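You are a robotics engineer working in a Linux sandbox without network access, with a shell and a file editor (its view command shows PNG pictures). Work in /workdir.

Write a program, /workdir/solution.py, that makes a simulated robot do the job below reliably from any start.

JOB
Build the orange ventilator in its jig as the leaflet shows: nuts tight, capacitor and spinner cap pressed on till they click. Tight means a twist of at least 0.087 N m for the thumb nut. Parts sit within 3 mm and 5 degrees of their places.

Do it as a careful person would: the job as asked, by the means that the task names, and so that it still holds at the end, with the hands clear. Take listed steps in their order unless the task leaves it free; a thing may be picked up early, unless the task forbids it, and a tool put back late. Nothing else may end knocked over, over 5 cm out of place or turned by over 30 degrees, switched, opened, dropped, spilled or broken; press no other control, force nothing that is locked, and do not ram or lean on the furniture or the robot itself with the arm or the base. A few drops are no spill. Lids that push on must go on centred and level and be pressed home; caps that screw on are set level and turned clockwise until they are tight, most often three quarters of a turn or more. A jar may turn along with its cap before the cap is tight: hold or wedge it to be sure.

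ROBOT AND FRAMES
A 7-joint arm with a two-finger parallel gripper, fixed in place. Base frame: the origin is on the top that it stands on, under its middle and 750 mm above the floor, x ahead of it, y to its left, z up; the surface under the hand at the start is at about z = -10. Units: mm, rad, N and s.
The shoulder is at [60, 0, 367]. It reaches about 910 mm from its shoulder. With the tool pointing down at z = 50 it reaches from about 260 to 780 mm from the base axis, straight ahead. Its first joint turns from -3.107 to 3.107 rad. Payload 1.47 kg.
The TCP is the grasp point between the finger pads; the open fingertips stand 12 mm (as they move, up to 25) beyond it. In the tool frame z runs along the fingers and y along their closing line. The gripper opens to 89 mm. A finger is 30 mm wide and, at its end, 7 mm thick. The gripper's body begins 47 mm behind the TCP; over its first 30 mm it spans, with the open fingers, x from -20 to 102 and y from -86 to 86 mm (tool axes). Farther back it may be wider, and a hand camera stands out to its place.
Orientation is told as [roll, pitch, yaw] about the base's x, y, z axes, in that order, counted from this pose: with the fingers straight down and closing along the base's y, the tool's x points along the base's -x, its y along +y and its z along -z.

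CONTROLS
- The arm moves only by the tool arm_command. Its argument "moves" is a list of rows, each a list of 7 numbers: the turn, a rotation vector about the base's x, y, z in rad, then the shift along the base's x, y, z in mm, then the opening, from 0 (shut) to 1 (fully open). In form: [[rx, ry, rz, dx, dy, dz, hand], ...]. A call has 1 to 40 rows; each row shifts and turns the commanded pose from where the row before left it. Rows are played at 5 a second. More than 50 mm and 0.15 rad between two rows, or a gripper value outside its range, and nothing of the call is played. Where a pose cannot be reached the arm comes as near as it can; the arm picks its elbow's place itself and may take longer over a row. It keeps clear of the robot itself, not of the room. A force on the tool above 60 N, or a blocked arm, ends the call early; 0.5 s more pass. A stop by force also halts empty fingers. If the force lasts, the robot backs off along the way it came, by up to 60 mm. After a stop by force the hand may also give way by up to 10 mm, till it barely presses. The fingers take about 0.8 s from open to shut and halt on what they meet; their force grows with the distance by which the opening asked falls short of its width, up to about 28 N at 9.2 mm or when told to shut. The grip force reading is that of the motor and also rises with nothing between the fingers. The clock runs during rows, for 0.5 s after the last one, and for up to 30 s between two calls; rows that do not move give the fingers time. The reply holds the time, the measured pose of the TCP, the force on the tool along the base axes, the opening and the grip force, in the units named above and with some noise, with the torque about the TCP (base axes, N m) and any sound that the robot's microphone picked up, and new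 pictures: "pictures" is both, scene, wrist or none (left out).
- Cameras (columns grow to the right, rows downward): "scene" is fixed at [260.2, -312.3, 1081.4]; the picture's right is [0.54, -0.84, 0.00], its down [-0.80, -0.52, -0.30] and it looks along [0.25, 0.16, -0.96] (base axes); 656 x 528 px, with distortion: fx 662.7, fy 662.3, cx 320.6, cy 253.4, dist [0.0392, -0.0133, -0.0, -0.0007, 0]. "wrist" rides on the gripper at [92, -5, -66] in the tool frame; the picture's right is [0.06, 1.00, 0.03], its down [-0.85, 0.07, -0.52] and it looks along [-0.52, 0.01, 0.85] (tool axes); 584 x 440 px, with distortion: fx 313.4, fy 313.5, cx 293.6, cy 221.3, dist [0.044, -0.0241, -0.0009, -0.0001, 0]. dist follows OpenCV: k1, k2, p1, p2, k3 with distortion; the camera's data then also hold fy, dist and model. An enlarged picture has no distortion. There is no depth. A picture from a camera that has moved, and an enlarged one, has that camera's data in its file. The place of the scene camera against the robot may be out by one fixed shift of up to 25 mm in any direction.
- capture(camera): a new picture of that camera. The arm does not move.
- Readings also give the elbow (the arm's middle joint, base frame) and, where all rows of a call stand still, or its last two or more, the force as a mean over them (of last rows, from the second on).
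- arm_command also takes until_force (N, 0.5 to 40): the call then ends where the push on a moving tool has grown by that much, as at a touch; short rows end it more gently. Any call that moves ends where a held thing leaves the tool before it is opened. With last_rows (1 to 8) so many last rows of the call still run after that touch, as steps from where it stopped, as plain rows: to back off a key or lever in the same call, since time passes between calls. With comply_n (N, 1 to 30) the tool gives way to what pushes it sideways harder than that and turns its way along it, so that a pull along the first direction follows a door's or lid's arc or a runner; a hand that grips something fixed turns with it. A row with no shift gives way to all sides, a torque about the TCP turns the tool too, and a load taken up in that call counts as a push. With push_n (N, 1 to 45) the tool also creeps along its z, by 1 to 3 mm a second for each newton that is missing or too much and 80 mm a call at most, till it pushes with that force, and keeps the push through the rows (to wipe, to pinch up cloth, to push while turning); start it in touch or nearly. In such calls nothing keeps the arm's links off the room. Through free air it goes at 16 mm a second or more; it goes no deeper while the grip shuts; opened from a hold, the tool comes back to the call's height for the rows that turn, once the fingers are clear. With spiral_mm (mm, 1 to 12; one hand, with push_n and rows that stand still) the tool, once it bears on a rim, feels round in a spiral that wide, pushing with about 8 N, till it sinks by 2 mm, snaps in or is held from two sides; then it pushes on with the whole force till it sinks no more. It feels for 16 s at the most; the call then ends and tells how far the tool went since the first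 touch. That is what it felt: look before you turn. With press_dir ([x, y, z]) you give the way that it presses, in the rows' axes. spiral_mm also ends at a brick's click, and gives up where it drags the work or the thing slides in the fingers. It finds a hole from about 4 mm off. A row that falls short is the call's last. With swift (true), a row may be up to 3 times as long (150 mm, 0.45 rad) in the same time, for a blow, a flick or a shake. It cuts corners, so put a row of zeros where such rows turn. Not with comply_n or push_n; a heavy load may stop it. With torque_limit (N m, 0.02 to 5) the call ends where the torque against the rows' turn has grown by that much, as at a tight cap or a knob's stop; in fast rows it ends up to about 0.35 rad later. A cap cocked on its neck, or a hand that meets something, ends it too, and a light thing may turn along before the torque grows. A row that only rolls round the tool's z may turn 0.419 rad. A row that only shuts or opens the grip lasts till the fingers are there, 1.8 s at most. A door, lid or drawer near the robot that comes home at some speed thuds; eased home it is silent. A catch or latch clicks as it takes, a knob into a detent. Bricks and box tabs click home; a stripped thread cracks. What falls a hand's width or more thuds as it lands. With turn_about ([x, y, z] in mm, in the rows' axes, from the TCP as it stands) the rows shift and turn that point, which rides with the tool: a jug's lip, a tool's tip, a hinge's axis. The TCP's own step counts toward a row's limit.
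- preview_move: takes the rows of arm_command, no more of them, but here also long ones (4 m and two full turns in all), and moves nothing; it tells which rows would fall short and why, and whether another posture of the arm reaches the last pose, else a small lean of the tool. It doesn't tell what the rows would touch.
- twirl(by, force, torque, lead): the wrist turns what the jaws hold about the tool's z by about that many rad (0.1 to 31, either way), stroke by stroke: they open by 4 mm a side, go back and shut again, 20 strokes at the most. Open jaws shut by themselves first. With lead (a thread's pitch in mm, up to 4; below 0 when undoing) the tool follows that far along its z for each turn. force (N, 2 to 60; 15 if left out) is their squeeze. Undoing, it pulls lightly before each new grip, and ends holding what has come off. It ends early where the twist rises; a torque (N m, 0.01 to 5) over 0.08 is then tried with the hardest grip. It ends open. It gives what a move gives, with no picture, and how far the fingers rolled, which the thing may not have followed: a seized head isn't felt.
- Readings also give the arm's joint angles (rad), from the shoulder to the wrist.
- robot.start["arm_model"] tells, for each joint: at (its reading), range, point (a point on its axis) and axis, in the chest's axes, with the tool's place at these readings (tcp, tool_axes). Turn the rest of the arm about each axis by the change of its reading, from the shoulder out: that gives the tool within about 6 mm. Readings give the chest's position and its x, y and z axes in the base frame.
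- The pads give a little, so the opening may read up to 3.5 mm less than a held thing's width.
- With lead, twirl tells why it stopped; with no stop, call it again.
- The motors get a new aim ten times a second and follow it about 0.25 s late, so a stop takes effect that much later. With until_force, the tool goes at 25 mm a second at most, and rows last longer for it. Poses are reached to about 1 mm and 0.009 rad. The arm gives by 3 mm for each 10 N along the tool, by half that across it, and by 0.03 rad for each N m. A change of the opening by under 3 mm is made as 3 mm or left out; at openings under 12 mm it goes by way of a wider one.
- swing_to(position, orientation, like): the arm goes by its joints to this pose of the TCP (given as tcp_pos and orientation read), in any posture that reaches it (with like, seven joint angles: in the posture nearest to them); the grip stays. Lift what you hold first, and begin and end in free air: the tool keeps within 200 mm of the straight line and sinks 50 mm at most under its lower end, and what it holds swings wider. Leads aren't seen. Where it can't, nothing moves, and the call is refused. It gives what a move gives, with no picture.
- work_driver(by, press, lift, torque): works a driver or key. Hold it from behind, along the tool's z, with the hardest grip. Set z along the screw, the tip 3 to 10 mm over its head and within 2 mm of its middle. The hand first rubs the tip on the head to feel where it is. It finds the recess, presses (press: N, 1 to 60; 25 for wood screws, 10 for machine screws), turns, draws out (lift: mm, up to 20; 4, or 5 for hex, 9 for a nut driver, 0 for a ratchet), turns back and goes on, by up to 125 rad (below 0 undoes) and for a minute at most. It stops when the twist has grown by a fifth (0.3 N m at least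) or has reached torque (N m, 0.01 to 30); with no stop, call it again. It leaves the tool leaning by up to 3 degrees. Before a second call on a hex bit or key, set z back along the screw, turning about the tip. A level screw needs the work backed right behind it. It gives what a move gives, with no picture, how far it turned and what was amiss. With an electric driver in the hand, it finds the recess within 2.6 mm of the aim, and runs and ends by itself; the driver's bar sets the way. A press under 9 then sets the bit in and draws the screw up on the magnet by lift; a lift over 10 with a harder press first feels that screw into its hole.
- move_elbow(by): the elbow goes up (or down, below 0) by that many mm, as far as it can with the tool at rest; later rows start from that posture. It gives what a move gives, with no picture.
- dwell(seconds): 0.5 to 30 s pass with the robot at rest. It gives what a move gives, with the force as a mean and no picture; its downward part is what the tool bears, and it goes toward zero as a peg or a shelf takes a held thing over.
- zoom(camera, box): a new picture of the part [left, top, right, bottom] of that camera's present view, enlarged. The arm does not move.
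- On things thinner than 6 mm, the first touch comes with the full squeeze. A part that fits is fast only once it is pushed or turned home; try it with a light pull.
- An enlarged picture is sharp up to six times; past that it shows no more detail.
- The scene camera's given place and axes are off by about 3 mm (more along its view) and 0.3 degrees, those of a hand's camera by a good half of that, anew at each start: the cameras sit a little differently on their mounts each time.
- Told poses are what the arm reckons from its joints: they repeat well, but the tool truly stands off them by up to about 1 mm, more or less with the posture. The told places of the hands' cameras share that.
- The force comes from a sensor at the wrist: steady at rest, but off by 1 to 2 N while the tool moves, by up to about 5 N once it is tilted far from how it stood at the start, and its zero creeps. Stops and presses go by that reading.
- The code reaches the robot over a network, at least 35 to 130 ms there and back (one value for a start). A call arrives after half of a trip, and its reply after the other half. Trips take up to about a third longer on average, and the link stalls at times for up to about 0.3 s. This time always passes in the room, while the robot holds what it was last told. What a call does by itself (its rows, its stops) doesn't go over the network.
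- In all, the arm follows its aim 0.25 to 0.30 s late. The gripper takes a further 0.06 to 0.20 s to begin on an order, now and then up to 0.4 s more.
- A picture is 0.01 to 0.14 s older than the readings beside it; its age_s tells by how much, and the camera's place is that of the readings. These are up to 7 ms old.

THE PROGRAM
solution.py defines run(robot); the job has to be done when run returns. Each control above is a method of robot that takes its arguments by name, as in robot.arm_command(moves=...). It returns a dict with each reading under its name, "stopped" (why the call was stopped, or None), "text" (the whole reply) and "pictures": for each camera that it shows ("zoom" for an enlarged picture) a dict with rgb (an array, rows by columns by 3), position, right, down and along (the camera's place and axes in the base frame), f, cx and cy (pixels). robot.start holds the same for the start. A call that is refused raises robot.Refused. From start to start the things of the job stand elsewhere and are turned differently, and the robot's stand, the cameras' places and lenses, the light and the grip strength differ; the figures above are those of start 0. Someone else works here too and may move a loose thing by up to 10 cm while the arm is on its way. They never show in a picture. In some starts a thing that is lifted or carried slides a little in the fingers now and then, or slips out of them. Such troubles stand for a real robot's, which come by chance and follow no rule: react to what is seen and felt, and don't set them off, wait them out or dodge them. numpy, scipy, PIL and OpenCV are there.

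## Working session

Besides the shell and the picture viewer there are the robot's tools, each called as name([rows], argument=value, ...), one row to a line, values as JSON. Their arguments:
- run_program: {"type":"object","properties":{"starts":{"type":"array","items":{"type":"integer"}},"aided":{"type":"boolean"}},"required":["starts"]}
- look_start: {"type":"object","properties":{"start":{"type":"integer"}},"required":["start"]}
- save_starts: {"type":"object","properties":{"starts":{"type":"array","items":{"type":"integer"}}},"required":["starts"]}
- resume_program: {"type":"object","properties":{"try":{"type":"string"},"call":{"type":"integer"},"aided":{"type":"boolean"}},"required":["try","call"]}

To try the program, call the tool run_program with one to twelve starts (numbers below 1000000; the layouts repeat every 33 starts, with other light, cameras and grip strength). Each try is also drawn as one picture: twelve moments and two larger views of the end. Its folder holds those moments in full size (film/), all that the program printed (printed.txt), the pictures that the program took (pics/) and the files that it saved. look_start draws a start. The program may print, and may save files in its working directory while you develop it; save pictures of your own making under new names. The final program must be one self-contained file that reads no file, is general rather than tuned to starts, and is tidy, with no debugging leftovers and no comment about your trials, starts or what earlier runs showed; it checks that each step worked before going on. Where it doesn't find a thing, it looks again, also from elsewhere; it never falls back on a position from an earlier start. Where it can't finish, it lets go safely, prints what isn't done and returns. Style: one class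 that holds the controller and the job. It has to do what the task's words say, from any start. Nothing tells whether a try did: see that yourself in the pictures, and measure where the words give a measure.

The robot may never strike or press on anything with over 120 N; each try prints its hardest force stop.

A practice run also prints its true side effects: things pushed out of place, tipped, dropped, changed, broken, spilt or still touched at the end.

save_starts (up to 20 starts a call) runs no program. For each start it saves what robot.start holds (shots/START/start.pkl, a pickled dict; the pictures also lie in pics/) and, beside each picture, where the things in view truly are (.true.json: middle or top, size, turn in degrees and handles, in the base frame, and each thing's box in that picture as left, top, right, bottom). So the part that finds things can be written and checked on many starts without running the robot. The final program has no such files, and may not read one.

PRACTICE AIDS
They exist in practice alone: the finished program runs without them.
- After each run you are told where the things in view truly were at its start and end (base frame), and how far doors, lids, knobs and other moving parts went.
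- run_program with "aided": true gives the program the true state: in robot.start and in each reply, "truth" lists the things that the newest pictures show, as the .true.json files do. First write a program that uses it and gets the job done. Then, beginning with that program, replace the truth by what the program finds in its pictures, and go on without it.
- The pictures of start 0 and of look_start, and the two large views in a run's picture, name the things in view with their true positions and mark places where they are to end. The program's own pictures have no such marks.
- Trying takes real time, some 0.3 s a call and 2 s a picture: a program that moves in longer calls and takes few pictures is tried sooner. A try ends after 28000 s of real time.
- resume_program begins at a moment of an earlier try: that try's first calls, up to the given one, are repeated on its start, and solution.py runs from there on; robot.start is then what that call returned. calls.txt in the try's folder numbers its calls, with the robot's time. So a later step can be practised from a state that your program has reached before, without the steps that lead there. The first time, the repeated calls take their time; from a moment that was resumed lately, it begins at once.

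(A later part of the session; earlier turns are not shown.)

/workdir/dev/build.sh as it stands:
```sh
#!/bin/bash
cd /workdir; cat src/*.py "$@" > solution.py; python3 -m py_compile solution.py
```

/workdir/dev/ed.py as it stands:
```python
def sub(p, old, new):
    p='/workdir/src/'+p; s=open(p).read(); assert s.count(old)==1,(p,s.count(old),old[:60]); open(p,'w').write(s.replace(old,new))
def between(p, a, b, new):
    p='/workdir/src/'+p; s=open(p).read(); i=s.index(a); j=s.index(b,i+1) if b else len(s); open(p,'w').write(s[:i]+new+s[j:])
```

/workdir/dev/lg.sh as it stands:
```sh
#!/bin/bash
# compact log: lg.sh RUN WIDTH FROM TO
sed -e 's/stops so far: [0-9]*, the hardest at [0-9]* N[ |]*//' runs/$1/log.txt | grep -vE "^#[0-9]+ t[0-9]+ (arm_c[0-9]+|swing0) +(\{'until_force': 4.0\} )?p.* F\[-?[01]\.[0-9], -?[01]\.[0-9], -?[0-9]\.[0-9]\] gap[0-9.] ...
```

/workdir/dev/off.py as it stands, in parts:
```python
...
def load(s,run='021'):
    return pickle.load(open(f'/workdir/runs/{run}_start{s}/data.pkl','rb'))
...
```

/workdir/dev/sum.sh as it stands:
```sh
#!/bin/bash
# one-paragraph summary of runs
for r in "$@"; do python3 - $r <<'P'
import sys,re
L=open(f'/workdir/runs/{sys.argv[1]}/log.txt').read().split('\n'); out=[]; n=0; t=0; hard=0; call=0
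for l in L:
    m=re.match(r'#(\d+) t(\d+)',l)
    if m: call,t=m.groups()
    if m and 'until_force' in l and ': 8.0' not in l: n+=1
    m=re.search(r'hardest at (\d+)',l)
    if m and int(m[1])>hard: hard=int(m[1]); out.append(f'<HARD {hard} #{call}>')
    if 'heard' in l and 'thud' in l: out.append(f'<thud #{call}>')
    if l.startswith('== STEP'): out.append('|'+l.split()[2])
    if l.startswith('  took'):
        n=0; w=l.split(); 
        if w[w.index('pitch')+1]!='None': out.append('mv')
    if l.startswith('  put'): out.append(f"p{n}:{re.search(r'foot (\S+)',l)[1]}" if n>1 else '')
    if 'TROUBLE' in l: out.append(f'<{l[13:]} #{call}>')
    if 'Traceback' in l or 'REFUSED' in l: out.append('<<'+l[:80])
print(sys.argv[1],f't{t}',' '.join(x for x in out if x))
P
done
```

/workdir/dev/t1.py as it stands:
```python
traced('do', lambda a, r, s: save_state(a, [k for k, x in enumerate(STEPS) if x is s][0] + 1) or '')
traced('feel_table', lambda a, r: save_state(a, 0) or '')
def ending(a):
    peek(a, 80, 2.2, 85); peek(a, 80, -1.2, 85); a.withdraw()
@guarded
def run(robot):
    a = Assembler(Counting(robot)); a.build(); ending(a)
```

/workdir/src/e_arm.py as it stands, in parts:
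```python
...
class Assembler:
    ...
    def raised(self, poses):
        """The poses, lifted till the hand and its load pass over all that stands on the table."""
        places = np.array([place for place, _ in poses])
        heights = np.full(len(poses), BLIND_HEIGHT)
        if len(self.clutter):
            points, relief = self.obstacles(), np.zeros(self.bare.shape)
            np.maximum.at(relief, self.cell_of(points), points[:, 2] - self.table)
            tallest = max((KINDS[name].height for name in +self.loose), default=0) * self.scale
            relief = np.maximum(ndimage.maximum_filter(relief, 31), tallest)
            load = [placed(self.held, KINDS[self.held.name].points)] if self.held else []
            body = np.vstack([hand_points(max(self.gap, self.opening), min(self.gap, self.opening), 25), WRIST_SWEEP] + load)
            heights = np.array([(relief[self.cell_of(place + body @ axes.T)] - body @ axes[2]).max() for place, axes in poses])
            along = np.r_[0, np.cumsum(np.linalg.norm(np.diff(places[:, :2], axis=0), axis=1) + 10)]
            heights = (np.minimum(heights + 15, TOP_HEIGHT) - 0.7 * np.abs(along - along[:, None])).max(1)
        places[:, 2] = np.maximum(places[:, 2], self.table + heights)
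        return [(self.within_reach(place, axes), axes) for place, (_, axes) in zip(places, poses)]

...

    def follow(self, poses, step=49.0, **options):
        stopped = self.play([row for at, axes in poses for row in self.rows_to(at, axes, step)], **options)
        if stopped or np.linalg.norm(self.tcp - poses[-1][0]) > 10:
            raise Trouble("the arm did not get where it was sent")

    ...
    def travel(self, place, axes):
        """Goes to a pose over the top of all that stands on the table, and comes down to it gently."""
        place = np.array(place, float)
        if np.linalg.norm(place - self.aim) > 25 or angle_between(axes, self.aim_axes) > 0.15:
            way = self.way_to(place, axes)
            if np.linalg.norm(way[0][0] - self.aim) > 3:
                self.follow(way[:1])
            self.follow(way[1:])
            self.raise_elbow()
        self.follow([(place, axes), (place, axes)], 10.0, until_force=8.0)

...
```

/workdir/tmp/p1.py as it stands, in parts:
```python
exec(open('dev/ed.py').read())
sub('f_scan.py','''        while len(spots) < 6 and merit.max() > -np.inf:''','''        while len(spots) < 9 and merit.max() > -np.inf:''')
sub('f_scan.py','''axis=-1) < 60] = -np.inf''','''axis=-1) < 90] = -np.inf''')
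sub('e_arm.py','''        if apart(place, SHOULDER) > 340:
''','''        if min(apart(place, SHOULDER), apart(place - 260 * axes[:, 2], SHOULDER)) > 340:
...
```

View /workdir/tmp/m1.png

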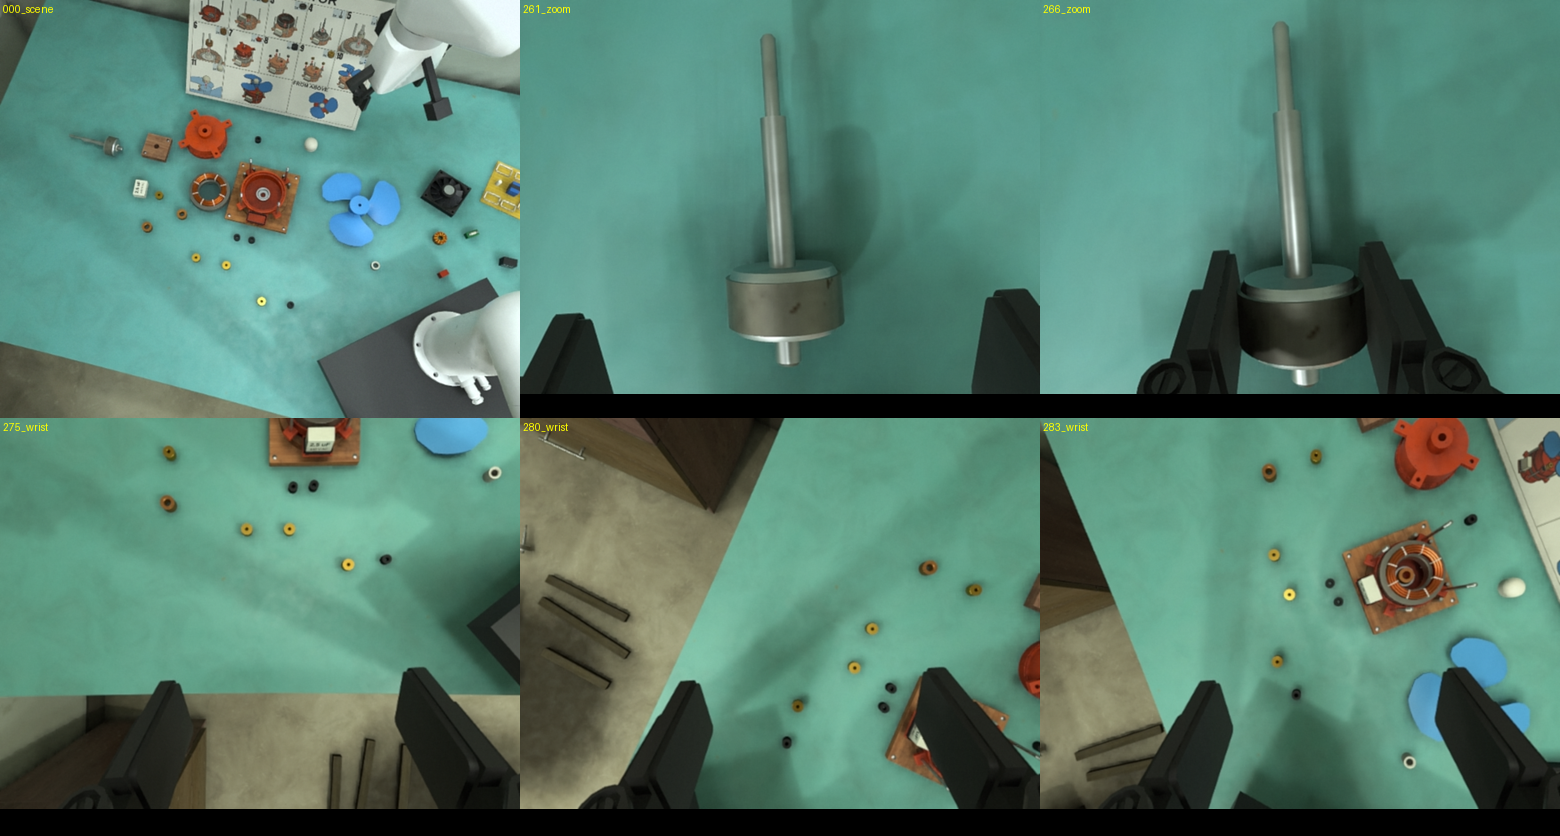

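```bash
cd /workdir && python3 - <<'P'
import json,numpy as np
for k in ('234_wrist','257_wrist','261_zoom','266_zoom','275_wrist','280_wrist','283_wrist'):
    d=json.load(open(f'runs/051_start24/pics/{k}.json')); print(k,{a:(np.round(b,2).tolist() if not isinstance(b,str) else b) for a,b in d.items() if a in('position','along','down','right')})
P
cat src/f_scan.py; ls shots | head -40 | tr '\n' ' '
```

```text
234_wrist {'position': [539.2, 251.0, 354.2], 'right': [-0.64, -0.77, -0.0], 'down': [-0.77, 0.64, 0.01], 'along': [-0.0, 0.0, -1.0]}
257_wrist {'position': [707.7, 380.5, 354.0], 'right': [-0.64, -0.77, 0.0], 'down': [-0.77, 0.64, 0.0], 'along': [-0.0, -0.0, -1.0]}
261_zoom {'position': [749.6, 426.2, 203.3], 'right': [0.71, -0.7, -0.07], 'down': [-0.7, -0.71, -0.01], 'along': [-0.04, 0.06, -1.0]}
266_zoom {'position': [752.3, 427.0, 131.8], 'right': [0.71, -0.7, -0.07], 'down': [-0.71, -0.71, -0.01], 'along': [-0.04, 0.05, -1.0]}
275_wrist {'position': [306.5, 393.7, 395.3], 'right': [-0.64, -0.77, -0.0], 'down': [-0.77, 0.64, 0.0], 'along': [0.0, 0.0, -1.0]}
280_wrist {'position': [306.0, 394.9, 393.7], 'right': [0.96, -0.27, 0.0], 'down': [-0.27, -0.96, 0.01], 'along': [-0.0, -0.01, -1.0]}
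283_wrist {'position': [369.1, 249.3, 394.9], 'right': [0.49, -0.87, -0.0], 'down': [-0.87, -0.49, -0.0], 'along': [0.0, 0.0, -1.0]}

    # ------------------------------------------------------------ the table

    def cell_of(self, places):
        """Rows and columns of the map at these places."""
        steps = (self.cells[[1, 0], [0, 1]] - self.cells[0, 0]) / MAP_STEP ** 2
        cells = np.clip(np.round((places - self.cells[0, 0]) @ steps.T).astype(int), 0, len(self.cells) - 1)
        return cells[..., 0], cells[..., 1]

    def shade(self, view, points, margin):
        """The cells of the map that these points cover, as seen in the view."""
        mask = np.zeros(self.bare.shape, np.float32)
        mask[self.cell_of(view.eye + (points - view.eye) * (view.eye[2] - self.cells[0, 0, 2]) / (view.eye[2] - points[:, 2:]))] = 1
        return disc_mean(mask, margin / MAP_STEP) > 1e-3

    def scan(self, target, height=400.0, turned=0.0, sought=None):
        """Looks down on the table about this place, and brings the map and the list of things up to date."""
        self.opening = FULL_GAP
        self.look_down(target, height, bearing(-self.jig.axes[:, 0]) + turned)
        view = self.picture()
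        hidden = finger_mask(view, self.tcp, self.axes, self.gap)
        pixels = project(view, self.cells)
        seen = in_frame(view, pixels, 3) & (sample(np.uint8(hidden), pixels) == 0)
        if self.table_tone is None:
            local = (self.cells - self.jig.place) @ self.jig.axes
            about = seen & (local[..., 0] > -100) & (np.abs(np.linalg.norm(local, axis=-1) - 170) < 70)
            self.table_tone = np.median(sample(tones(view), pixels)[about], 0)
        bare = seen & (sample(np.float32(bare_table(view, self.table_tone, hidden)), pixels) > 0.5)
        self.doubt(view, bare)
        known = ~seen | self.shade(view, np.vstack(self.built + [thing.points for thing in self.things]), 5)
        for size, cell in lumps(~bare) + (bulges(~bare) if sought and not self.named(sought) else []):
            place = self.cells[cell]
            if not known[cell] and size < 56 and apart(place, view.eye) < 0.85 * height and apart(place, SHOULDER) < 880:
                thing = self.identify(point(place, self.table), size, sought)
                self.things.append(thing)
                known |= self.shade(view, thing.points, 5)
        parts = self.shade(view, np.vstack(self.built + [thing.points for thing in self.things if thing.name]), 9)
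        self.seen |= seen
        self.bare |= bare | (seen & parts)
        self.clutter = self.clutter_points()
        if self.bounds is not None:
            self.find_bounds()

    def doubt(self, view, bare):
        """Where bare table shows in place of a thing, forgets it, or ranks it last if it is a part."""
        for thing in self.things:
            body = ndimage.binary_erosion(self.shade(view, thing.points, 4), iterations=3)
            thing.missed = body.any() and bare[body].mean() > 0.5
        self.things = [thing for thing in self.things if thing.name or not thing.missed]

    def dismiss(self, thing):
        """Forgets what was taken for a part; it takes a better match to find one in that place again."""
        self.things = [other for other in self.things if other is not thing]
        self.not_there.append((thing.name, footing(thing.name, thing.pose)))

    def sightings(self, view, name, places, tumbled, search):
        """The parts of this kind that the view shows resting near these places."""
        for place in places:
            pose = recognise(view, name, place, self.scale, tumbled, search)
            pose.match -= off_colour(name, view, pose, self.table_tone)
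            pose.match -= 0.09 * sum(apart(footing(name, pose), empty) < 12 for other, empty in self.not_there if other == name)
            if pose.match > KINDS[name].enough - tumbled * self.lenience:
                yield make_thing(name, *read_label(view, pose)) if name == "capacitor" else make_thing(name, pose)

    def identify(self, middle, size, sought):
        """The part that makes a patch of this half width on the table; a thing without a name if it is none."""
        view = self.close_up(middle, 110 if size > 18 else 80)
        found = [thing for name, (least, most, search) in PATCHES.items() if self.loose[name] and least < size < most
                 for thing in self.sightings(view, name, [middle], name == sought, search + 4 * (size < 4.5))]
        if not found:
            return SimpleNamespace(name=None, points=middle + column(size, 0, min(45, 3 * size)))
        thing = max(found, key=lambda thing: thing.pose.match)
        twins = [other for other in self.things if other.name in (None, thing.name)
                 and apart(other.points.mean(0), thing.points.mean(0)) < KINDS[thing.name].radius]
        self.things = [other for other in self.things if not any(other is twin for twin in twins)]
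        return max([thing] + [twin for twin in twins if twin.name], key=lambda thing: thing.pose.match)

    def clutter_points(self):
        """Points on what covers the table besides the parts; a large thing behind the jig rises like the leaflet."""
        covered, (rows, columns) = ~self.bare, np.indices(self.bare.shape)
        large = cv2.morphologyEx(np.uint8(covered), cv2.MORPH_OPEN, np.ones((65, 65), np.uint8)) > 0
        front = np.minimum.accumulate(np.where(covered, len(covered) - 1, columns)[:, ::-1], axis=1)[:, ::-1]
        depth = (front - columns) * MAP_STEP
        rising = large & (front < len(covered) / 2) & self.seen[rows, front - 8] & (depth < 280)
        heights = np.where(rising, np.minimum(2 * depth, 280), 45 * (self.seen & ndimage.binary_opening(covered)))
        heights, cells = ndimage.maximum_filter(heights, 2)[::3, ::3], self.cells[::3, ::3] - 6 * UP
        lowest = ndimage.minimum_filter(heights, 3)
        walls = [cells[(lowest < z - 12) & (z < heights)] + z * UP for z in range(13, 280, 9)]
        return np.vstack(walls + [cells[heights > 0] + heights[heights > 0, None] * UP, STAND])

    def obstacles(self, but=None):
        """Points on all that the hand has to keep clear of."""
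        return np.vstack([self.clutter] + self.built + [thing.points for thing in self.things if thing is not but])

    def named(self, name):
        return [thing for thing in self.things if thing.name == name]

    def find_bounds(self):
        top = ((self.cells[self.bare] - self.jig.place) @ self.jig.axes)[:, :2]
        self.bounds = top.min(0), top.max(0) + [np.inf, 0]

    def survey(self):
        """Maps the table round the jig and finds the parts on it; where all of a kind are there, the rest are none."""
        self.cells = self.jig.place + level_grid(6 * UP, MAP_HALF, MAP_STEP) @ self.jig.axes.T
        self.bare, self.seen = np.zeros((2, *self.cells.shape[:2]), bool)
        self.built = [placed(self.jig, JIG_POINTS)]
        for aside in (0, 300, -300):
            self.scan(placed(self.jig, (40, aside, 0)), 480)
        self.find_bounds()
        for name in TUMBLES:
            found = sorted(self.named(name), key=lambda thing: -thing.pose.match)
            if len(found) >= self.loose[name] and found[self.loose[name] - 1].pose.match > 0.75:
                for thing in found[self.loose[name]:]:
                    thing.name = None
                self.not_there += [(name, thing.points.mean(0)) for thing in self.named(None)]
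        if not self.named("rotor"):
            self.search("rotor")

    def ground(self, place):
        """The height of what a part would lie on at this place."""
        built = np.vstack(self.built)
        return built[np.linalg.norm(built[:, :2] - place[:2], axis=1) < 4, 2].max(initial=self.table)

    def scan_jig(self, name):
        """Looks from all round whether a part has fallen close by the jig, onto it, or onto what is built in it."""
        views = []
        for side in SIDES[3::6]:
            self.look_down(placed(self.jig, 70 * heading(side)), 380, bearing(-self.jig.axes[:, 0]))
            views.append(self.close_up(self.jig.place + 40 * UP, 100))
        rings = [29 * heading(SIDES[::3]), np.clip(80 * heading(SIDES), -60, 60), np.clip(100 * heading(SIDES), -76, 76)]
        ledges = [point(place, self.ground(place)) for place in placed(self.jig, np.vstack(rings))]
        seats = [*placed(self.jig, stud_places()), self.jig.place]
        found = [thing for view in views for thing in self.sightings(view, name, ledges, True, 12)
                 if min(apart(thing.pose.place, seat) for seat in seats) > 7
                 and abs(self.ground(footing(name, thing.pose)) - thing.points[:, 2].min()) < 3]
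        for thing in found:
            matches = [fit([view], KINDS[name].outline, thing.pose, freedom(across=0.5), (3, 2)).match for view in views]
            thing.pose.match = np.mean(sorted(matches)[1:])
        self.things += sorted((thing for thing in found if thing.pose.match > 0.45), key=lambda thing: thing.pose.match)[-1:]

    def scan_anew(self, name, target, turned):
        self.things = [thing for thing in self.things if thing.name or apart(thing.points[0], target) > 260]
        self.scan(target, 400, turned, sought=name)

    def search(self, name):
        """Looks for a part from more and more places, first where it was last met; the last round takes a poorer match."""
        places = [(150, 0), (0, 200), (0, -200), (220, 250), (220, -250), (-90, 0), (-60, 400), (-60, -400), (380, 0)]
        looks = [(self.scan_anew, placed(self.jig, point(xy, 0)), turned) for turned in (1.2, -1.2) for xy in places]
        if name in self.last_met:
            near = apart(self.last_met[name], self.jig.place) < 130
            looks[:0] = ([(self.scan_anew, self.last_met[name], turned) for turned in (0.0, 2.0)]
                         + [(self.scan_jig,)] * near)
        for count, (look, *where) in enumerate(looks):
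            self.lenience = 0.07 * (count >= len(looks) - len(places))
            look(name, *where)
            self.lenience = 0.0
            if self.named(name):
                return
        raise Trouble(f"no {name} was found", final=True)

    def free_spots(self, radius):
        """Places well within reach with the most room round them, the best first."""
        covered = ~self.bare
        covered[self.cell_of(self.obstacles())] = True
        room = ndimage.distance_transform_edt(~covered) * MAP_STEP
        reach = np.linalg.norm(self.cells[..., :2] - SHOULDER, axis=-1)
        merit = (np.minimum(room, radius + 110) - np.maximum(np.abs(reach - MID_REACH) - 90, 0)
                 - 0.04 * np.linalg.norm(self.cells - self.tcp, axis=-1))
        local = ((self.cells - self.jig.place) @ self.jig.axes)[..., :2]
        by_wall = (np.minimum(local - self.bounds[0], self.bounds[1] - local) < 105).any(-1)
        merit[by_wall | (room < radius + 20) | (np.abs(reach - 470) > 190)] = -np.inf
        spots = []
        while len(spots) < 9 and merit.max() > -np.inf:
            spots.append(point(self.cells[np.unravel_index(merit.argmax(), merit.shape)], self.table))
            merit[np.linalg.norm(self.cells - spots[-1], axis=-1) < 90] = -np.inf
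        return spots

    def feel_table(self):
        """Touches the table with the fingertips, which puts its height and the camera's mount right."""
        poses = [(spot + tip_reach(20) * UP, tool_axes(side)) for spot in self.free_spots(20)[:2] for side in SIDES[::3]]
        index = self.roomiest(poses, 20, 20)[0]
        if index is None:
            raise Trouble("there is no room to touch the table", final=True)
        place, axes = poses[index]
        self.opening = 20.0
        self.travel(place + 14 * UP, axes)
        if not self.move(place - 8 * UP, step=1.5, until_force=2.5):
            raise Trouble("the table was not felt")
        error = self.tcp[2] - tip_reach(self.gap) - self.table
        self.mount_fix[:3] -= error * self.lens_axes[2]
        self.table += error
        for pose in [self.jig] + [thing.pose for thing in self.things if thing.name]:
            pose.place[2] += error
        for points in self.built + [thing.points for thing in self.things]:
            points[:, 2] += error
0 1 10 11 12 13 14 15 16 17 18 19 2 3 4 5 6 7 8 9 
```

View /workdir/runs/051_start24/film.png

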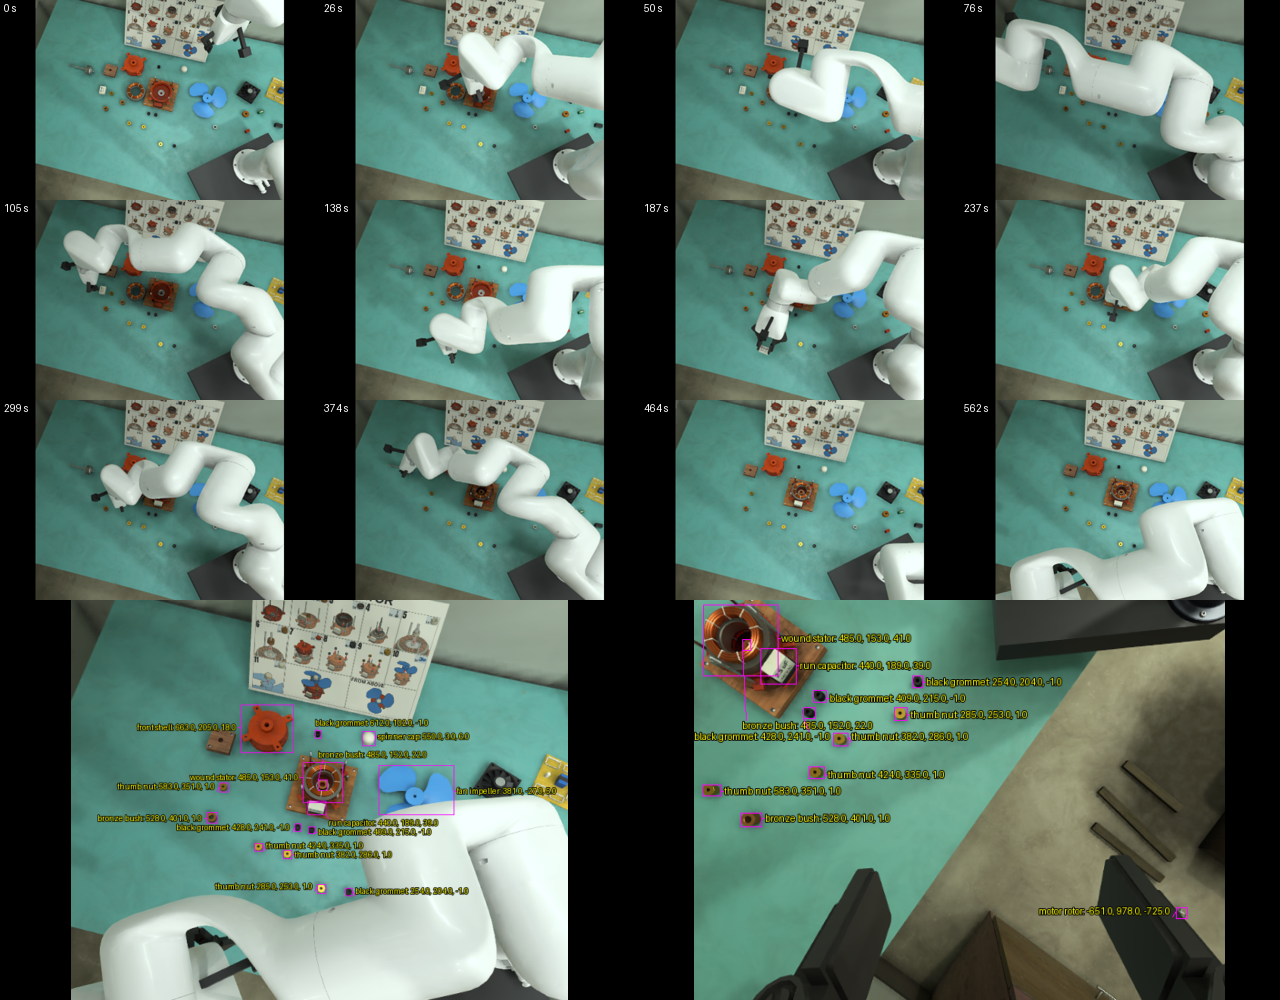

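```bash
cd /workdir && python3 - <<'P'
exec(open('dev/ed.py').read())
sub('e_arm.py', """            tallest = max((KINDS[name].height for name in +self.loose), default=0) * self.scale
""", """            about = self.loose - Counter([self.held.name] if self.held else [])
            tallest = max((KINDS[name].height for name in about), default=0) * self.scale
""")
sub('e_arm.py', """    def follow(self, poses, step=49.0, **options):""", """    def follow(self, poses, step, **options):""")
sub('e_arm.py', """        \"\"\"Goes to a pose over the top of all that stands on the table, and comes down to it gently.\"\"\"
        place = np.array(place, float)
""", """        \"\"\"Goes to a pose over the top of all that stands on the table, slowly with a load, and comes down to it gently.\"\"\"
        place, step = np.array(place, float), 22.0 if self.held else 49.0
""")
sub('e_arm.py', """                self.follow(way[:1])
            self.follow(way[1:])""", """                self.follow(way[:1], step)
            self.follow(way[1:], step)""")
P
grep -n "follow(" src/*.py dev/harness.py; dev/build.sh dev/harness.py dev/t1.py
```

```text
src/e_arm.py:170:    def follow(self, poses, step, **options):
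src/e_arm.py:194:                self.follow(way[:1], step)
src/e_arm.py:195:            self.follow(way[1:], step)
src/e_arm.py:197:        self.follow([(place, axes), (place, axes)], 10.0, until_force=8.0)
```

run_program(starts=[22,24,55,57], aided=true)

```text
start 22: the program ran to its end; ended at 1956 s after 906 calls; force stops 0; side effects: none; picture: runs/053_start22/film.png
truly, at the start (base frame, mm): bronze bush middle [712.0, -435.0, 0.0], turned -58.0 degrees; bronze bush middle [409.0, -319.0, 0.0], turned -46.0 degrees; wound stator middle [341.0, -76.0, 11.0], turned 48.0 degrees; motor rotor middle [284.0, -22.0, 52.0], turned -136.0 degrees; nylon spacer middle [514.0, -259.0, -1.0], turned -101.0 degrees; front shell middle [514.0, 50.0, 16.0], turned -28.0 degrees; black grommet middle [638.0, -381.0, -2.0], turned 89.0 degrees; black grommet middle [548.0, -399.0, -2.0], turned 24.0 degrees; black grommet middle [409.0, -243.0, -2.0], turned -63.0 degrees; black grommet middle [415.0, -27.0, -2.0], turned 129.0 degrees; fan impeller middle [727.0, -299.0, 3.0], turned 25.0 degrees; thumb nut middle [182.0, -232.0, -1.0], turned -169.0 degrees; thumb nut middle [693.0, -128.0, -1.0], turned 61.0 degrees; thumb nut middle [585.0, -281.0, -1.0], turned -101.0 degrees; thumb nut middle [442.0, -337.0, -1.0], turned -166.0 degrees; run capacitor middle [588.0, -64.0, 2.0], turned -78.0 degrees
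truly, at the end (base frame, mm): wound stator middle [533.0, -156.0, 39.0], turned 110.0 degrees; motor rotor middle [534.0, -156.0, 74.0], turned -152.0 degrees; front shell middle [533.0, -156.0, 65.0], turned -47.0 degrees; black grommet middle [531.0, -207.0, 79.0], turned 65.0 degrees; black grommet middle [535.0, -104.0, 79.0], turned 21.0 degrees; black grommet middle [585.0, -157.0, 79.0], turned -33.0 degrees; black grommet middle [482.0, -153.0, 79.0], turned 127.0 degrees; fan impeller middle [393.0, 291.0, 3.0], turned 73.0 degrees; thumb nut middle [532.0, -207.0, 90.0], turned 168.0 degrees; thumb nut middle [482.0, -153.0, 90.0], turned 56.0 degrees; thumb nut middle [585.0, -157.0, 90.0], turned -107.0 degrees; thumb nut middle [535.0, -103.0, 90.0], turned -127.0 degrees; run capacitor middle [492.0, -194.0, 37.0], turned 133.0 degrees; spinner cap middle [391.0, -333.0, 7.0], turned 122.0 degrees; rear shell middle [526.0, -162.0, 50.0], turned -47.0 degrees; leaflet middle [733.0, 50.0, 116.0], turned -48.0 degrees
Trying again: the cap slipped out of the fingers.
Trying again: the impeller does not go into its seat.
Trying again: the impeller does not go into its seat.
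Trying again: the impeller does not go into its seat.
Trying again: the impeller does not go into its seat.
Trying again: the impeller slipped out of the fingers.
Trying again: the impeller does not go into its seat.
Stopped: the impeller does not go into its seat. Not done: impeller, cap.

start 24: the program ran to its end; ended at 1717 s after 605 calls; force stops 0; side effects: none; picture: runs/053_start24/film.png
truly, at the start (base frame, mm): bronze bush middle [523.0, 324.0, 1.0], turned -52.0 degrees; bronze bush middle [528.0, 401.0, 1.0], turned 78.0 degrees; wound stator middle [540.0, 251.0, 12.0], turned -53.0 degrees; motor rotor middle [749.0, 426.0, 15.0], turned 139.0 degrees; nylon spacer middle [251.0, 10.0, 0.0], turned -90.0 degrees; front shell middle [663.0, 205.0, 18.0], turned -133.0 degrees; black grommet middle [612.0, 102.0, -1.0], turned -50.0 degrees; black grommet middle [254.0, 204.0, -1.0], turned -68.0 degrees; black grommet middle [428.0, 241.0, -1.0], turned 120.0 degrees; black grommet middle [409.0, 215.0, -1.0], turned -113.0 degrees; fan impeller middle [381.0, -27.0, 5.0], turned -2.0 degrees; thumb nut middle [583.0, 351.0, 1.0], turned -21.0 degrees; thumb nut middle [424.0, 335.0, 1.0], turned -118.0 degrees; thumb nut middle [382.0, 286.0, 1.0], turned -151.0 degrees; thumb nut middle [285.0, 253.0, 1.0], turned -48.0 degrees; run capacitor middle [613.0, 380.0, 3.0], turned 146.0 degrees
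truly, at the end (base frame, mm): front shell middle [485.0, 153.0, 68.0], turned -130.0 degrees; black grommet middle [432.0, 147.0, 83.0], turned -63.0 degrees; fan impeller middle [481.0, 148.0, 117.0], turned -70.0 degrees; thumb nut middle [480.0, 206.0, 94.0], turned -147.0 degrees; thumb nut middle [538.0, 157.0, 94.0], turned -173.0 degrees; thumb nut middle [431.0, 147.0, 94.0], turned -160.0 degrees; run capacitor middle [440.0, 190.0, 39.0], turned 50.0 degrees; spinner cap middle [485.0, 153.0, 139.0], turned 64.0 degrees; rear shell middle [477.0, 159.0, 53.0], turned -130.0 degrees; leaflet middle [732.0, -8.0, 118.0], turned -129.0 degrees; ring choke middle [245.0, -138.0, 1.0], turned -144.0 degrees; cooling fan middle [325.0, -203.0, 8.0], turned -152.0 degrees
The ventilator is built.

start 55: the program ran to its end; ended at 2012 s after 892 calls; force stops 0; side effects: none; picture: runs/053_start55/film.png
truly, at the start (base frame, mm): bronze bush middle [712.0, -435.0, 0.0], turned -58.0 degrees; bronze bush middle [409.0, -319.0, 0.0], turned -46.0 degrees; wound stator middle [341.0, -76.0, 11.0], turned 48.0 degrees; motor rotor middle [284.0, -22.0, 52.0], turned -136.0 degrees; nylon spacer middle [514.0, -259.0, -1.0], turned -101.0 degrees; front shell middle [514.0, 50.0, 16.0], turned -28.0 degrees; black grommet middle [638.0, -381.0, -2.0], turned 89.0 degrees; black grommet middle [548.0, -399.0, -2.0], turned 24.0 degrees; black grommet middle [409.0, -243.0, -2.0], turned -63.0 degrees; black grommet middle [415.0, -27.0, -2.0], turned 129.0 degrees; fan impeller middle [727.0, -299.0, 3.0], turned 25.0 degrees; thumb nut middle [182.0, -232.0, -1.0], turned -169.0 degrees; thumb nut middle [693.0, -128.0, -1.0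], turned 61.0 degrees; thumb nut middle [585.0, -281.0, -1.0], turned -101.0 degrees; thumb nut middle [442.0, -337.0, -1.0], turned -166.0 degrees; run capacitor middle [588.0, -64.0, 2.0], turned -78.0 degrees
truly, at the end (base frame, mm): wound stator middle [535.0, -156.0, 39.0], turned 106.0 degrees; front shell middle [535.0, -156.0, 65.0], turned -47.0 degrees; black grommet middle [587.0, -157.0, 79.0], turned 73.0 degrees; black grommet middle [534.0, -207.0, 79.0], turned -79.0 degrees; black grommet middle [483.0, -154.0, 79.0], turned 127.0 degrees; fan impeller middle [530.0, -158.0, 112.0], turned -100.0 degrees; thumb nut middle [587.0, -157.0, 90.0], turned 51.0 degrees; thumb nut middle [483.0, -154.0, 90.0], turned -101.0 degrees; thumb nut middle [536.0, -104.0, 90.0], turned -114.0 degrees; run capacitor middle [494.0, -194.0, 37.0], turned 133.0 degrees; spinner cap middle [535.0, -155.0, 134.0], turned -163.0 degrees; rear shell middle [528.0, -162.0, 50.0], turned -47.0 degrees; leaflet middle [733.0, 50.0, 116.0], turned -48.0 degrees; ring choke middle [787.0, -415.0, 0.0], turned -62.0 degrees
Trying again: the arm did not get where it was sent.
Trying again: the arm did not get where it was sent.
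Trying again: the arm did not get where it was sent.
Trying again: the bush slipped out of the fingers.
Trying again: the impeller does not go into its seat.
Trying again: the impeller does not go into its seat.
Trying again: the impeller does not go into its seat.
Trying again: the impeller does not go into its seat.
The ventilator is built.

start 57: the program ran to its end; ended at 1706 s after 596 calls; force stops 0; side effects: none; picture: runs/053_start57/film.png
truly, at the start (base frame, mm): bronze bush middle [523.0, 324.0, 1.0], turned -52.0 degrees; bronze bush middle [528.0, 401.0, 1.0], turned 78.0 degrees; wound stator middle [540.0, 251.0, 12.0], turned -53.0 degrees; motor rotor middle [745.0, 421.0, 15.0], turned 140.0 degrees; nylon spacer middle [251.0, 10.0, 0.0], turned -90.0 degrees; front shell middle [663.0, 205.0, 18.0], turned -133.0 degrees; black grommet middle [612.0, 102.0, -1.0], turned -50.0 degrees; black grommet middle [254.0, 204.0, -1.0], turned -68.0 degrees; black grommet middle [428.0, 241.0, -1.0], turned 120.0 degrees; black grommet middle [409.0, 215.0, -1.0], turned -113.0 degrees; fan impeller middle [381.0, -27.0, 5.0], turned -2.0 degrees; thumb nut middle [583.0, 351.0, 1.0], turned -21.0 degrees; thumb nut middle [424.0, 335.0, 1.0], turned -118.0 degrees; thumb nut middle [382.0, 286.0, 1.0], turned -151.0 degrees; thumb nut middle [285.0, 253.0, 1.0], turned -48.0 degrees; run capacitor middle [613.0, 380.0, 3.0], turned 146.0 degrees
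truly, at the end (base frame, mm): wound stator middle [485.0, 152.0, 41.0], turned -121.0 degrees; front shell middle [485.0, 152.0, 68.0], turned -130.0 degrees; black grommet middle [432.0, 147.0, 83.0], turned -16.0 degrees; black grommet middle [480.0, 205.0, 83.0], turned 50.0 degrees; black grommet middle [539.0, 157.0, 83.0], turned 147.0 degrees; fan impeller middle [481.0, 147.0, 117.0], turned -76.0 degrees; thumb nut middle [432.0, 147.0, 94.0], turned -139.0 degrees; thumb nut middle [480.0, 205.0, 94.0], turned -134.0 degrees; thumb nut middle [538.0, 157.0, 94.0], turned 116.0 degrees; run capacitor middle [440.0, 189.0, 39.0], turned 51.0 degrees; spinner cap middle [485.0, 152.0, 139.0], turned 78.0 degrees; rear shell middle [477.0, 158.0, 53.0], turned -129.0 degrees; leaflet middle [732.0, -8.0, 118.0], turned -129.0 degrees
The ventilator is built.
```

```bash
cd /workdir; dev/sum.sh 053_start22 053_start55 053_start24 053_start57; dev/lg.sh 053_start22 190 "STEP 15" "does not go" | grep -v "^#.*c[0-9]* p" | head -50
```

```text
053_start22 t1956 |0 mv mv |1 |2 <<#153 swing_to REFUSED it found no way there; nothing moved |3 |4 |5 mv |6 |7 |8 |9 |10 |11 |12 |13 |14 |15 <the cap slipped out of the fingers #484> |15 <thud #486> <the impeller does not go into its seat #540> |15 <the impeller does not go into its seat #605> |15 <the impeller does not go into its seat #671> |15 <the impeller does not go into its seat #734> |15 <the impeller slipped out of the fingers #759> |15 <the impeller does not go into its seat #819> |15 <the impeller does not go into its seat #884>
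053_start55 t2011 |0 mv mv |1 mv <<#145 swing_to REFUSED it found no way there; nothing moved <the arm did not get where it was sent #147> <<#150 swing_to REFUSED it found no way there; nothing moved <<#155 swing_to REFUSED it found no way there; nothing moved <the arm did not get where it was sent #157> <<#160 swing_to REFUSED it found no way there; nothing moved <<#165 swing_to REFUSED it found no way there; nothing moved <the arm did not get where it was sent #167> <<#170 swing_to REFUSED it found no way there; nothing moved <thud #176> <the bush slipped out of the fingers #176> |1 |2 |3 |4 |5 |6 |7 |8 |9 p2:84.0 |10 p2:83.1 |11 |12 |13 |14 |15 <the impeller does not go into its seat #580> <<#585 swing_to REFUSED it found no way there; nothing moved |15 <the impeller does not go into its seat #660> |15 <the impeller does not go into its seat #727> |15 <the impeller does not go into its seat #795> |15 p2:112.5 |16
053_start24 t1717 |0 mv mv |1 |2 |3 mv |4 mv |5 |6 p2:49.9 |7 |8 |9 mv |10 |11 |12 |13 |14 |15 |16
053_start57 t1706 |0 mv mv |1 |2 |3 mv p2:23.2 |4 mv |5 |6 p2:50.0 |7 |8 |9 mv |10 |11 |12 |13 |14 |15 |16
== STEP 15 impeller
#472 t1356 c2 {uf8.0} p[433.1,-306.7,245.2] e[-0.2,0.1,-0.3] F[-0.4,0.3,-1.5] gap88.8 
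#476 t1365 c6 {uf8.0} p[468.7,-278.8,77.3] e[0.3,-0.3,-0.7] F[-0.5,-0.3,-1.1] gap66.9 
f78 measure cap m0.96 [0.16 0.06 0. ] 
#479 t1370 c7 {uf3.0} p[468.5,-278.3,19.7] e[-0.1,0.2,-0.9] F[-0.4,-0.7,-1.1] gap39.5 
f79 take cap m0.62 [ 0.55 -0.47 0. ] 
took cap off -135 lean 0.00 tips 2.5 pitch None gap 27.2 held [ 0.91 0.08 26.96]
!! TROUBLE the cap slipped out of the fingers
== STEP 15 impeller
#487 t1382 c2 {uf8.0} p[389.7,-345.5,285.6] e[-0.1,-0.3,0.1] F[-0.4,0.4,-1.4] gap88.8 
id size 13 -> cap 0.88
#491 t1388 c2 {uf8.0} p[685.1,-324.2,245.0] e[0.5,0.6,-0.5] F[-0.6,0.3,-1.2] gap88.8 
#494 t1393 c2 {uf8.0} p[720.1,-295.9,78.8] e[0.9,0.6,-0.3] F[-0.7,0.4,-1.4] gap80.9 
f80 measure impeller m0.82 [1.39 0.03 0. ] turn [ 0. 0. -0.4] T [ 5.9 -2.5 -0. ]
#497 t1397 c5 {uf3.0} p[720.7,-297.1,32.9] e[0.1,-0.6,-0.0] F[-0.6,0.0,-1.4] gap52.9 
f81 take impeller m0.66 [ 0.69 -1.05 0. ] T [ 5.2 -2.4 0. ]
took impeller off -152 lean -0.45 tips 12.0 pitch None gap 40.3 held [-16.91 0.04 36.65]
#503 t1406 c2 {uf8.0} p[531.7,-154.2,189.1] e[0.3,-0.2,-0.3] F[-0.7,0.4,-1.7] gap40.3 
f82 check_load impeller m0.73 [-0.3 0.19 -0.67] turn [ 0.2 0.8 -0.3] T [ 4.6 -4.6 0.9]
f83 sight_seat m0.91 [ 0.06 -0.61 0. ] 
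#508 t1413 c16 {uf6.0} p[531.6,-155.5,169.7] e[0.4,-0.9,32.0] F[-1.1,0.6,-0.8] gap40.3 st 6: F
#510 t1415 c16 {uf6.0} p[531.1,-154.6,169.8] e[-0.1,0.0,32.1] F[-0.9,0.4,-0.7] gap40.3 st 5: F
f84 check_load impeller m0.70 [-0.17 0.11 0.02] turn [0.1 0.4 0.1] T [ 4.7 -4.1 1.2] tilt 1
#513 t1418 c16 {uf6.0} p[531.7,-155.7,169.9] e[0.6,-0.1,32.2] F[-0.8,0.6,-1.0] gap40.3 st 6: F
#515 t1421 c16 {uf6.0} p[531.3,-153.8,169.7] e[-0.4,-0.0,32.0] F[-1.0,0.2,-0.4] gap40.3 st 6: F
#517 t1423 c16 {uf6.0} p[530.3,-154.1,169.8] e[0.5,0.8,32.1] F[-0.7,0.3,-0.4] gap40.3 st 6: F
#519 t1426 c16 {uf6.0} p[532.3,-155.5,169.6] e[0.1,-0.1,31.9] F[-0.7,0.6,-0.7] gap40.3 st 5: F
#521 t1428 c16 {uf6.0} p[530.6,-153.9,169.7] e[-0.0,-0.7,32.0] F[-0.5,0.0,-0.6] gap40.3 st 6: F
#523 t1431 c15 {uf6.0} p[531.1,-156.2,169.9] e[0.8,-0.0,32.2] F[-0.8,0.7,-1.1] gap40.3 st 5: F
#525 t1434 c16 {uf6.0} p[533.0,-154.7,169.9] e[0.2,-0.7,32.2] F[-0.6,0.3,-0.9] gap40.3 st 5: F
#527 t1436 c16 {uf6.0} p[529.7,-154.0,169.4] e[0.5,-0.1,31.7] F[-0.3,0.1,-0.9] gap40.3 st 6: F
#529 t1440 c15 {uf6.0} p[533.0,-156.5,169.6] e[1.1,0.1,31.9] F[-1.0,0.8,-0.8] gap40.3 st 5: F
#531 t1442 c16 {uf6.0} p[532.2,-153.6,169.6] e[0.5,-1.1,31.9] F[-0.6,0.0,-0.8] gap40.3 st 6: F
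#533 t1444 c16 {uf6.0} p[529.4,-155.3,172.4] e[0.4,0.6,34.7] F[-0.9,0.3,-0.7] gap40.3 st 4: F
#535 t1448 c17 {uf6.0} p[533.7,-155.8,169.4] e[0.2,-0.6,31.7] F[-0.7,0.2,-1.6] gap40.3 st 7: F
#537 t1450 c16 {uf6.0} p[529.2,-152.4,172.6] e[-0.3,0.0,34.9] F[-0.7,0.0,-0.8] gap40.3 st 5: F
#539 t1453 c16 {uf6.0} p[531.6,-157.8,172.0] e[0.9,-0.4,34.3] F[-0.8,0.6,-0.5] gap40.3 st 5: F
!! TROUBLE the impeller does not go into its seat
== STEP 15 impeller
#553 t1481 c2 {uf8.0} p[405.1,197.7,245.2] e[0.7,-0.3,-0.3] F[-0.2,0.8,-1.2] gap88.5 
#558 t1491 c3 {uf8.0} p[435.7,231.0,79.0] e[-0.0,-0.1,-0.1] F[-0.7,0.3,-1.2] gap80.4 
f86 measure impeller m0.83 [ 0.57 -0.68 0. ] turn [ 0. 0. -0.2] T [ 0.9 -5.6 -0. ]
#561 t1495 c5 {uf3.0} p[436.2,230.2,30.9] e[-0.1,-0.3,-0.1] F[-0.7,0.4,-1.2] gap52.4 
f87 take impeller m0.66 [ 0.5 -0.66 0. ] turn [ 0. 0. -1.9] T [ 0.4 -5.9 -0.1]
took impeller off -157 lean -0.65 tips 10.0 pitch None gap 40.9 held [-17.81 -0.19 34.52]
#565 preview every row is in reach
#568 t1508 c2 {uf8.0} p[526.1,-152.5,187.5] e[0.3,0.4,0.2] F[-0.8,0.7,-1.5] gap40.9 
f88 check_load impeller m0.62 [-0.82 0.06 -0.98] turn [ 0.5 1.6 -0.5] T [ 5. -4.4 1.7]
f89 sight_seat m0.95 [1.11 0.05 0. ] 
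#573 t1515 c17 {uf6.0} p[527.3,-152.8,167.4] e[0.7,-0.1,31.6] F[-1.2,0.9,-0.8] gap40.9 st 7: F
```

```bash
cd /workdir && grep -n "table .* scale" runs/053_*/log.txt runs/050_*/log.txt | cut -c1-70; python3 - <<'P'
import re
for run in ('053_start55','053_start22','053_start24'):
    L=open(f'runs/{run}/log.txt').read().split('== STEP 15')[1:]
    print(run)
    for b in L:
        b=b.split('== STEP 16')[0]
        t=re.findall(r'took impeller off (\S+) lean (\S+)',b)
        z=re.findall(r"'until_force': (?:6|20|40)\.0\} p\[[^\]]*\] e\[[^,]*,[^,]*,([^\]]*)\]",b)
        cl=re.findall(r'check_load impeller m(\S+).*turn (\[[^\]]*\]).*tilt (\d+)',b)
        print('  ',t,' '.join(z),cl[:3])
P
dev/lg.sh 053_start55 190 "#79[6-9] " "STEP 16" | grep -v "^#.*c[0-9]* p" | tail -16
```

```text
runs/053_start22/log.txt:54:  table -7.06 scale 0.975 fix [-2.5  -0.19
runs/053_start24/log.txt:60:  table -5.46 scale 1.007 fix [-1.53 -0.11
runs/053_start55/log.txt:54:  table -6.67 scale 0.976 fix [-1.57  0.68
runs/053_start57/log.txt:59:  table -5.47 scale 1.007 fix [-0.71 -1.95
runs/050_start0/log.txt:55:  table -10.27 scale 1.008 fix [ 0.83  0.25
runs/050_start36/log.txt:54:  table -4.27 scale 1.007 fix [-0.42  0.55
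runs/050_start37/log.txt:58:  table -2.17 scale 1.043 fix [ 0.51 -1.82
runs/050_start39/log.txt:54:  table -4.17 scale 0.993 fix [-1.92 -0.53
runs/050_start40/log.txt:58:  table -2.87 scale 1.054 fix [-2.08 -1.72
runs/050_start42/log.txt:56:  table -8.16 scale 1.003 fix [-1.15 -0.35
runs/050_start43/log.txt:58:  table -8.27 scale 0.979 fix [-0.48 -3.5 
runs/050_start44/log.txt:64:  table -4.17 scale 1.006 fix [-1.64  0.53
runs/050_start46/log.txt:54:  table -8.86 scale 1.032 fix [-1.05 -0.62
runs/050_start47/log.txt:57:  table -1.87 scale 1.033 fix [-3.25 -0.02
053_start55
   [('-152', '-0.45')] 27.8 28.4 27.7 28.2 27.0 27.3 26.8 27.1 27.5 26.2 26.7 26.3 26.3 26.4 25.5 26.0 [('0.71', '[0.1 0.3 0.4]', '0'), ('0.71', '[ 0.1  0.5 -0.4]', '0'), ('0.79', '[-0.1  0.2 14.2]', '0')]
   [('-37', '-0.65')] 26.4 26.5 27.7 26.7 26.8 26.8 26.2 25.7 26.0 25.6 25.6 25.8 25.3 25.8 25.7 25.6 [('0.63', '[0.1 0.4 0.4]', '0'), ('0.73', '[0.1 0.4 0.4]', '0'), ('0.80', '[-1.   1.  -0.7]', '0')]
   [('-37', '-0.65')] 26.8 28.4 27.2 29.6 27.6 28.7 27.5 28.3 28.6 27.5 28.4 27.6 27.2 29.2 28.5 28.4 [('0.61', '[0.  0.1 0.1]', '0'), ('0.74', '[ 0.3  1.  -0.4]', '0'), ('0.73', '[-0.2  0.2  0. ]', '1')]
   [('-37', '-0.65')] 26.7 26.6 27.2 27.2 27.2 27.3 27.2 26.4 26.9 26.1 26.6 26.3 25.9 26.0 26.0 26.1 [('0.62', '[0.1 0.5 0.1]', '0'), ('0.71', '[0.1 0.3 0.2]', '0'), ('0.76', '[-0.2  0.2 -4.8]', '0')]
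   [('-37', '-0.65')] 23.8 6.4 14.9 [('0.52', '[-0.2 -0.6  0.2]', '1'), ('0.53', '[0.  0.1 0.3]', '1')]
053_start22
   []  []
   [('-152', '-0.45')] 32.0 32.1 32.2 32.0 32.1 31.9 32.0 32.2 32.2 31.7 31.9 31.9 34.7 31.7 34.9 34.3 [('0.73', '[ 0.2  0.8 -0.3]', '0'), ('0.70', '[0.1 0.4 0.1]', '1'), ('0.49', '[ 2.7  2.7 -0.6]', '6')]
   [('-157', '-0.65')] 31.6 31.5 32.3 32.0 32.1 32.2 32.1 31.8 32.3 32.4 32.2 34.4 32.1 34.5 34.3 34.4 [('0.62', '[ 0.5  1.6 -0.5]', '0'), ('0.67', '[-0.1 -0.3  0.8]', '2'), ('0.70', '[-0.4  0.5 -0.5]', '1')]
   [('-157', '-0.65')] 32.2 32.1 31.7 31.6 31.3 31.8 31.4 31.4 34.0 31.5 34.2 31.9 31.6 34.0 33.8 33.7 [('0.58', '[0.5 1.5 0.2]', '0'), ('0.65', '[0.1 0.4 0.3]', '2'), ('0.69', '[ 0.1 -0.2 -0.5]', '2')]
   [('-157', '-0.65')] 32.2 31.8 32.2 32.5 32.5 32.7 32.4 32.1 32.3 32.5 33.8 32.4 32.2 32.2 34.4 34.5 [('0.62', '[ 0.4  1.3 -0.4]', '0'), ('0.69', '[0.1 0.3 0.4]', '2'), ('0.70', '[-0.  0. -0.]', '1')]
   [('-157', '-0.65')]  []
   [('-157', '-0.65')] 31.7 31.6 30.7 30.2 30.6 30.5 30.4 30.4 30.4 30.6 30.6 32.4 30.5 33.0 30.6 32.8 [('0.56', '[0.3 1.1 0.3]', '0'), ('0.61', '[ 0.2  0.7 -0. ]', '1'), ('0.70', '[ 0.1 -0.1 -0.1]', '2')]
   [('-157', '-0.65')] 30.5 30.5 31.3 31.1 31.1 31.4 33.5 31.5 31.5 33.5 31.4 33.7 31.1 30.6 34.0 31.3 [('0.60', '[0.1 0.4 4.3]', '1'), ('0.64', '[-0.  -0.1  0.5]', '0'), ('0.63', '[-1.1  1.4  0.6]', '8')]
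053_start24
   [('-37', '-0.65')] 5.4 [('0.70', '[-0.2  0.5 -7.9]', '2'), ('0.65', '[-0.2  0.3 -0.1]', '2'), ('0.55', '[-0.1  0.2 -0. ]', '2')]
f107 take impeller m0.79 [ 0.58 -0.13 0. ] turn [0. 0. 5.] T [-0.6 -6.2 -0.5]
took impeller off -37 lean -0.65 tips 10.0 pitch None gap 40.8 held [-18.03 0.25 34.61]
#822 preview every row is in reach
#826 t1908 c2 {uf8.0} p[528.6,-152.0,187.7] e[0.2,0.6,-0.2] F[0.5,-0.7,-0.2] gap40.5 
f108 check_load impeller m0.52 [ 0.32 -0.1 -4.42] turn [-0.2 -0.6 0.2] T [-4.9 -3.6 5.1] tilt 1
f109 sight_seat m0.83 [0.38 0.06 0. ] 
#831 t1915 c16 {uf6.0} p[528.9,-152.9,163.9] e[0.1,-0.3,23.8] F[0.1,-0.4,-2.0] gap40.5 st 9: F
#832 t1918 c11 {uf20.0} p[529.2,-153.3,146.5] e[0.3,-0.4,6.4] F[-2.9,0.2,9.0] gap40.5 
f110 check_load impeller m0.53 [ 0.1 -0.04 -0.5 ] turn [0. 0.1 0.3] T [-4.8 -3.3 4.7] tilt 1
put impeller foot 112.5 (home 111.4) aside [ 0.96 -0.92]
#838 t1925 c2 {uf8.0} p[535.5,-154.3,187.3] e[0.6,0.5,-0.4] F[0.3,-0.6,-0.1] gap14.3 
#839 t1929 c20 {uf8.0} p[535.9,-156.2,153.5] e[1.0,-1.4,13.8] F[0.5,-0.6,-0.1] gap14.3 st 18: F
#840 t1932 c15 {uf40.0} p[536.5,-154.8,147.6] e[1.6,0.0,14.9] F[-9.9,2.7,28.5] gap14.3 
== state 16 at call 841

== STEP 16 cap
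```

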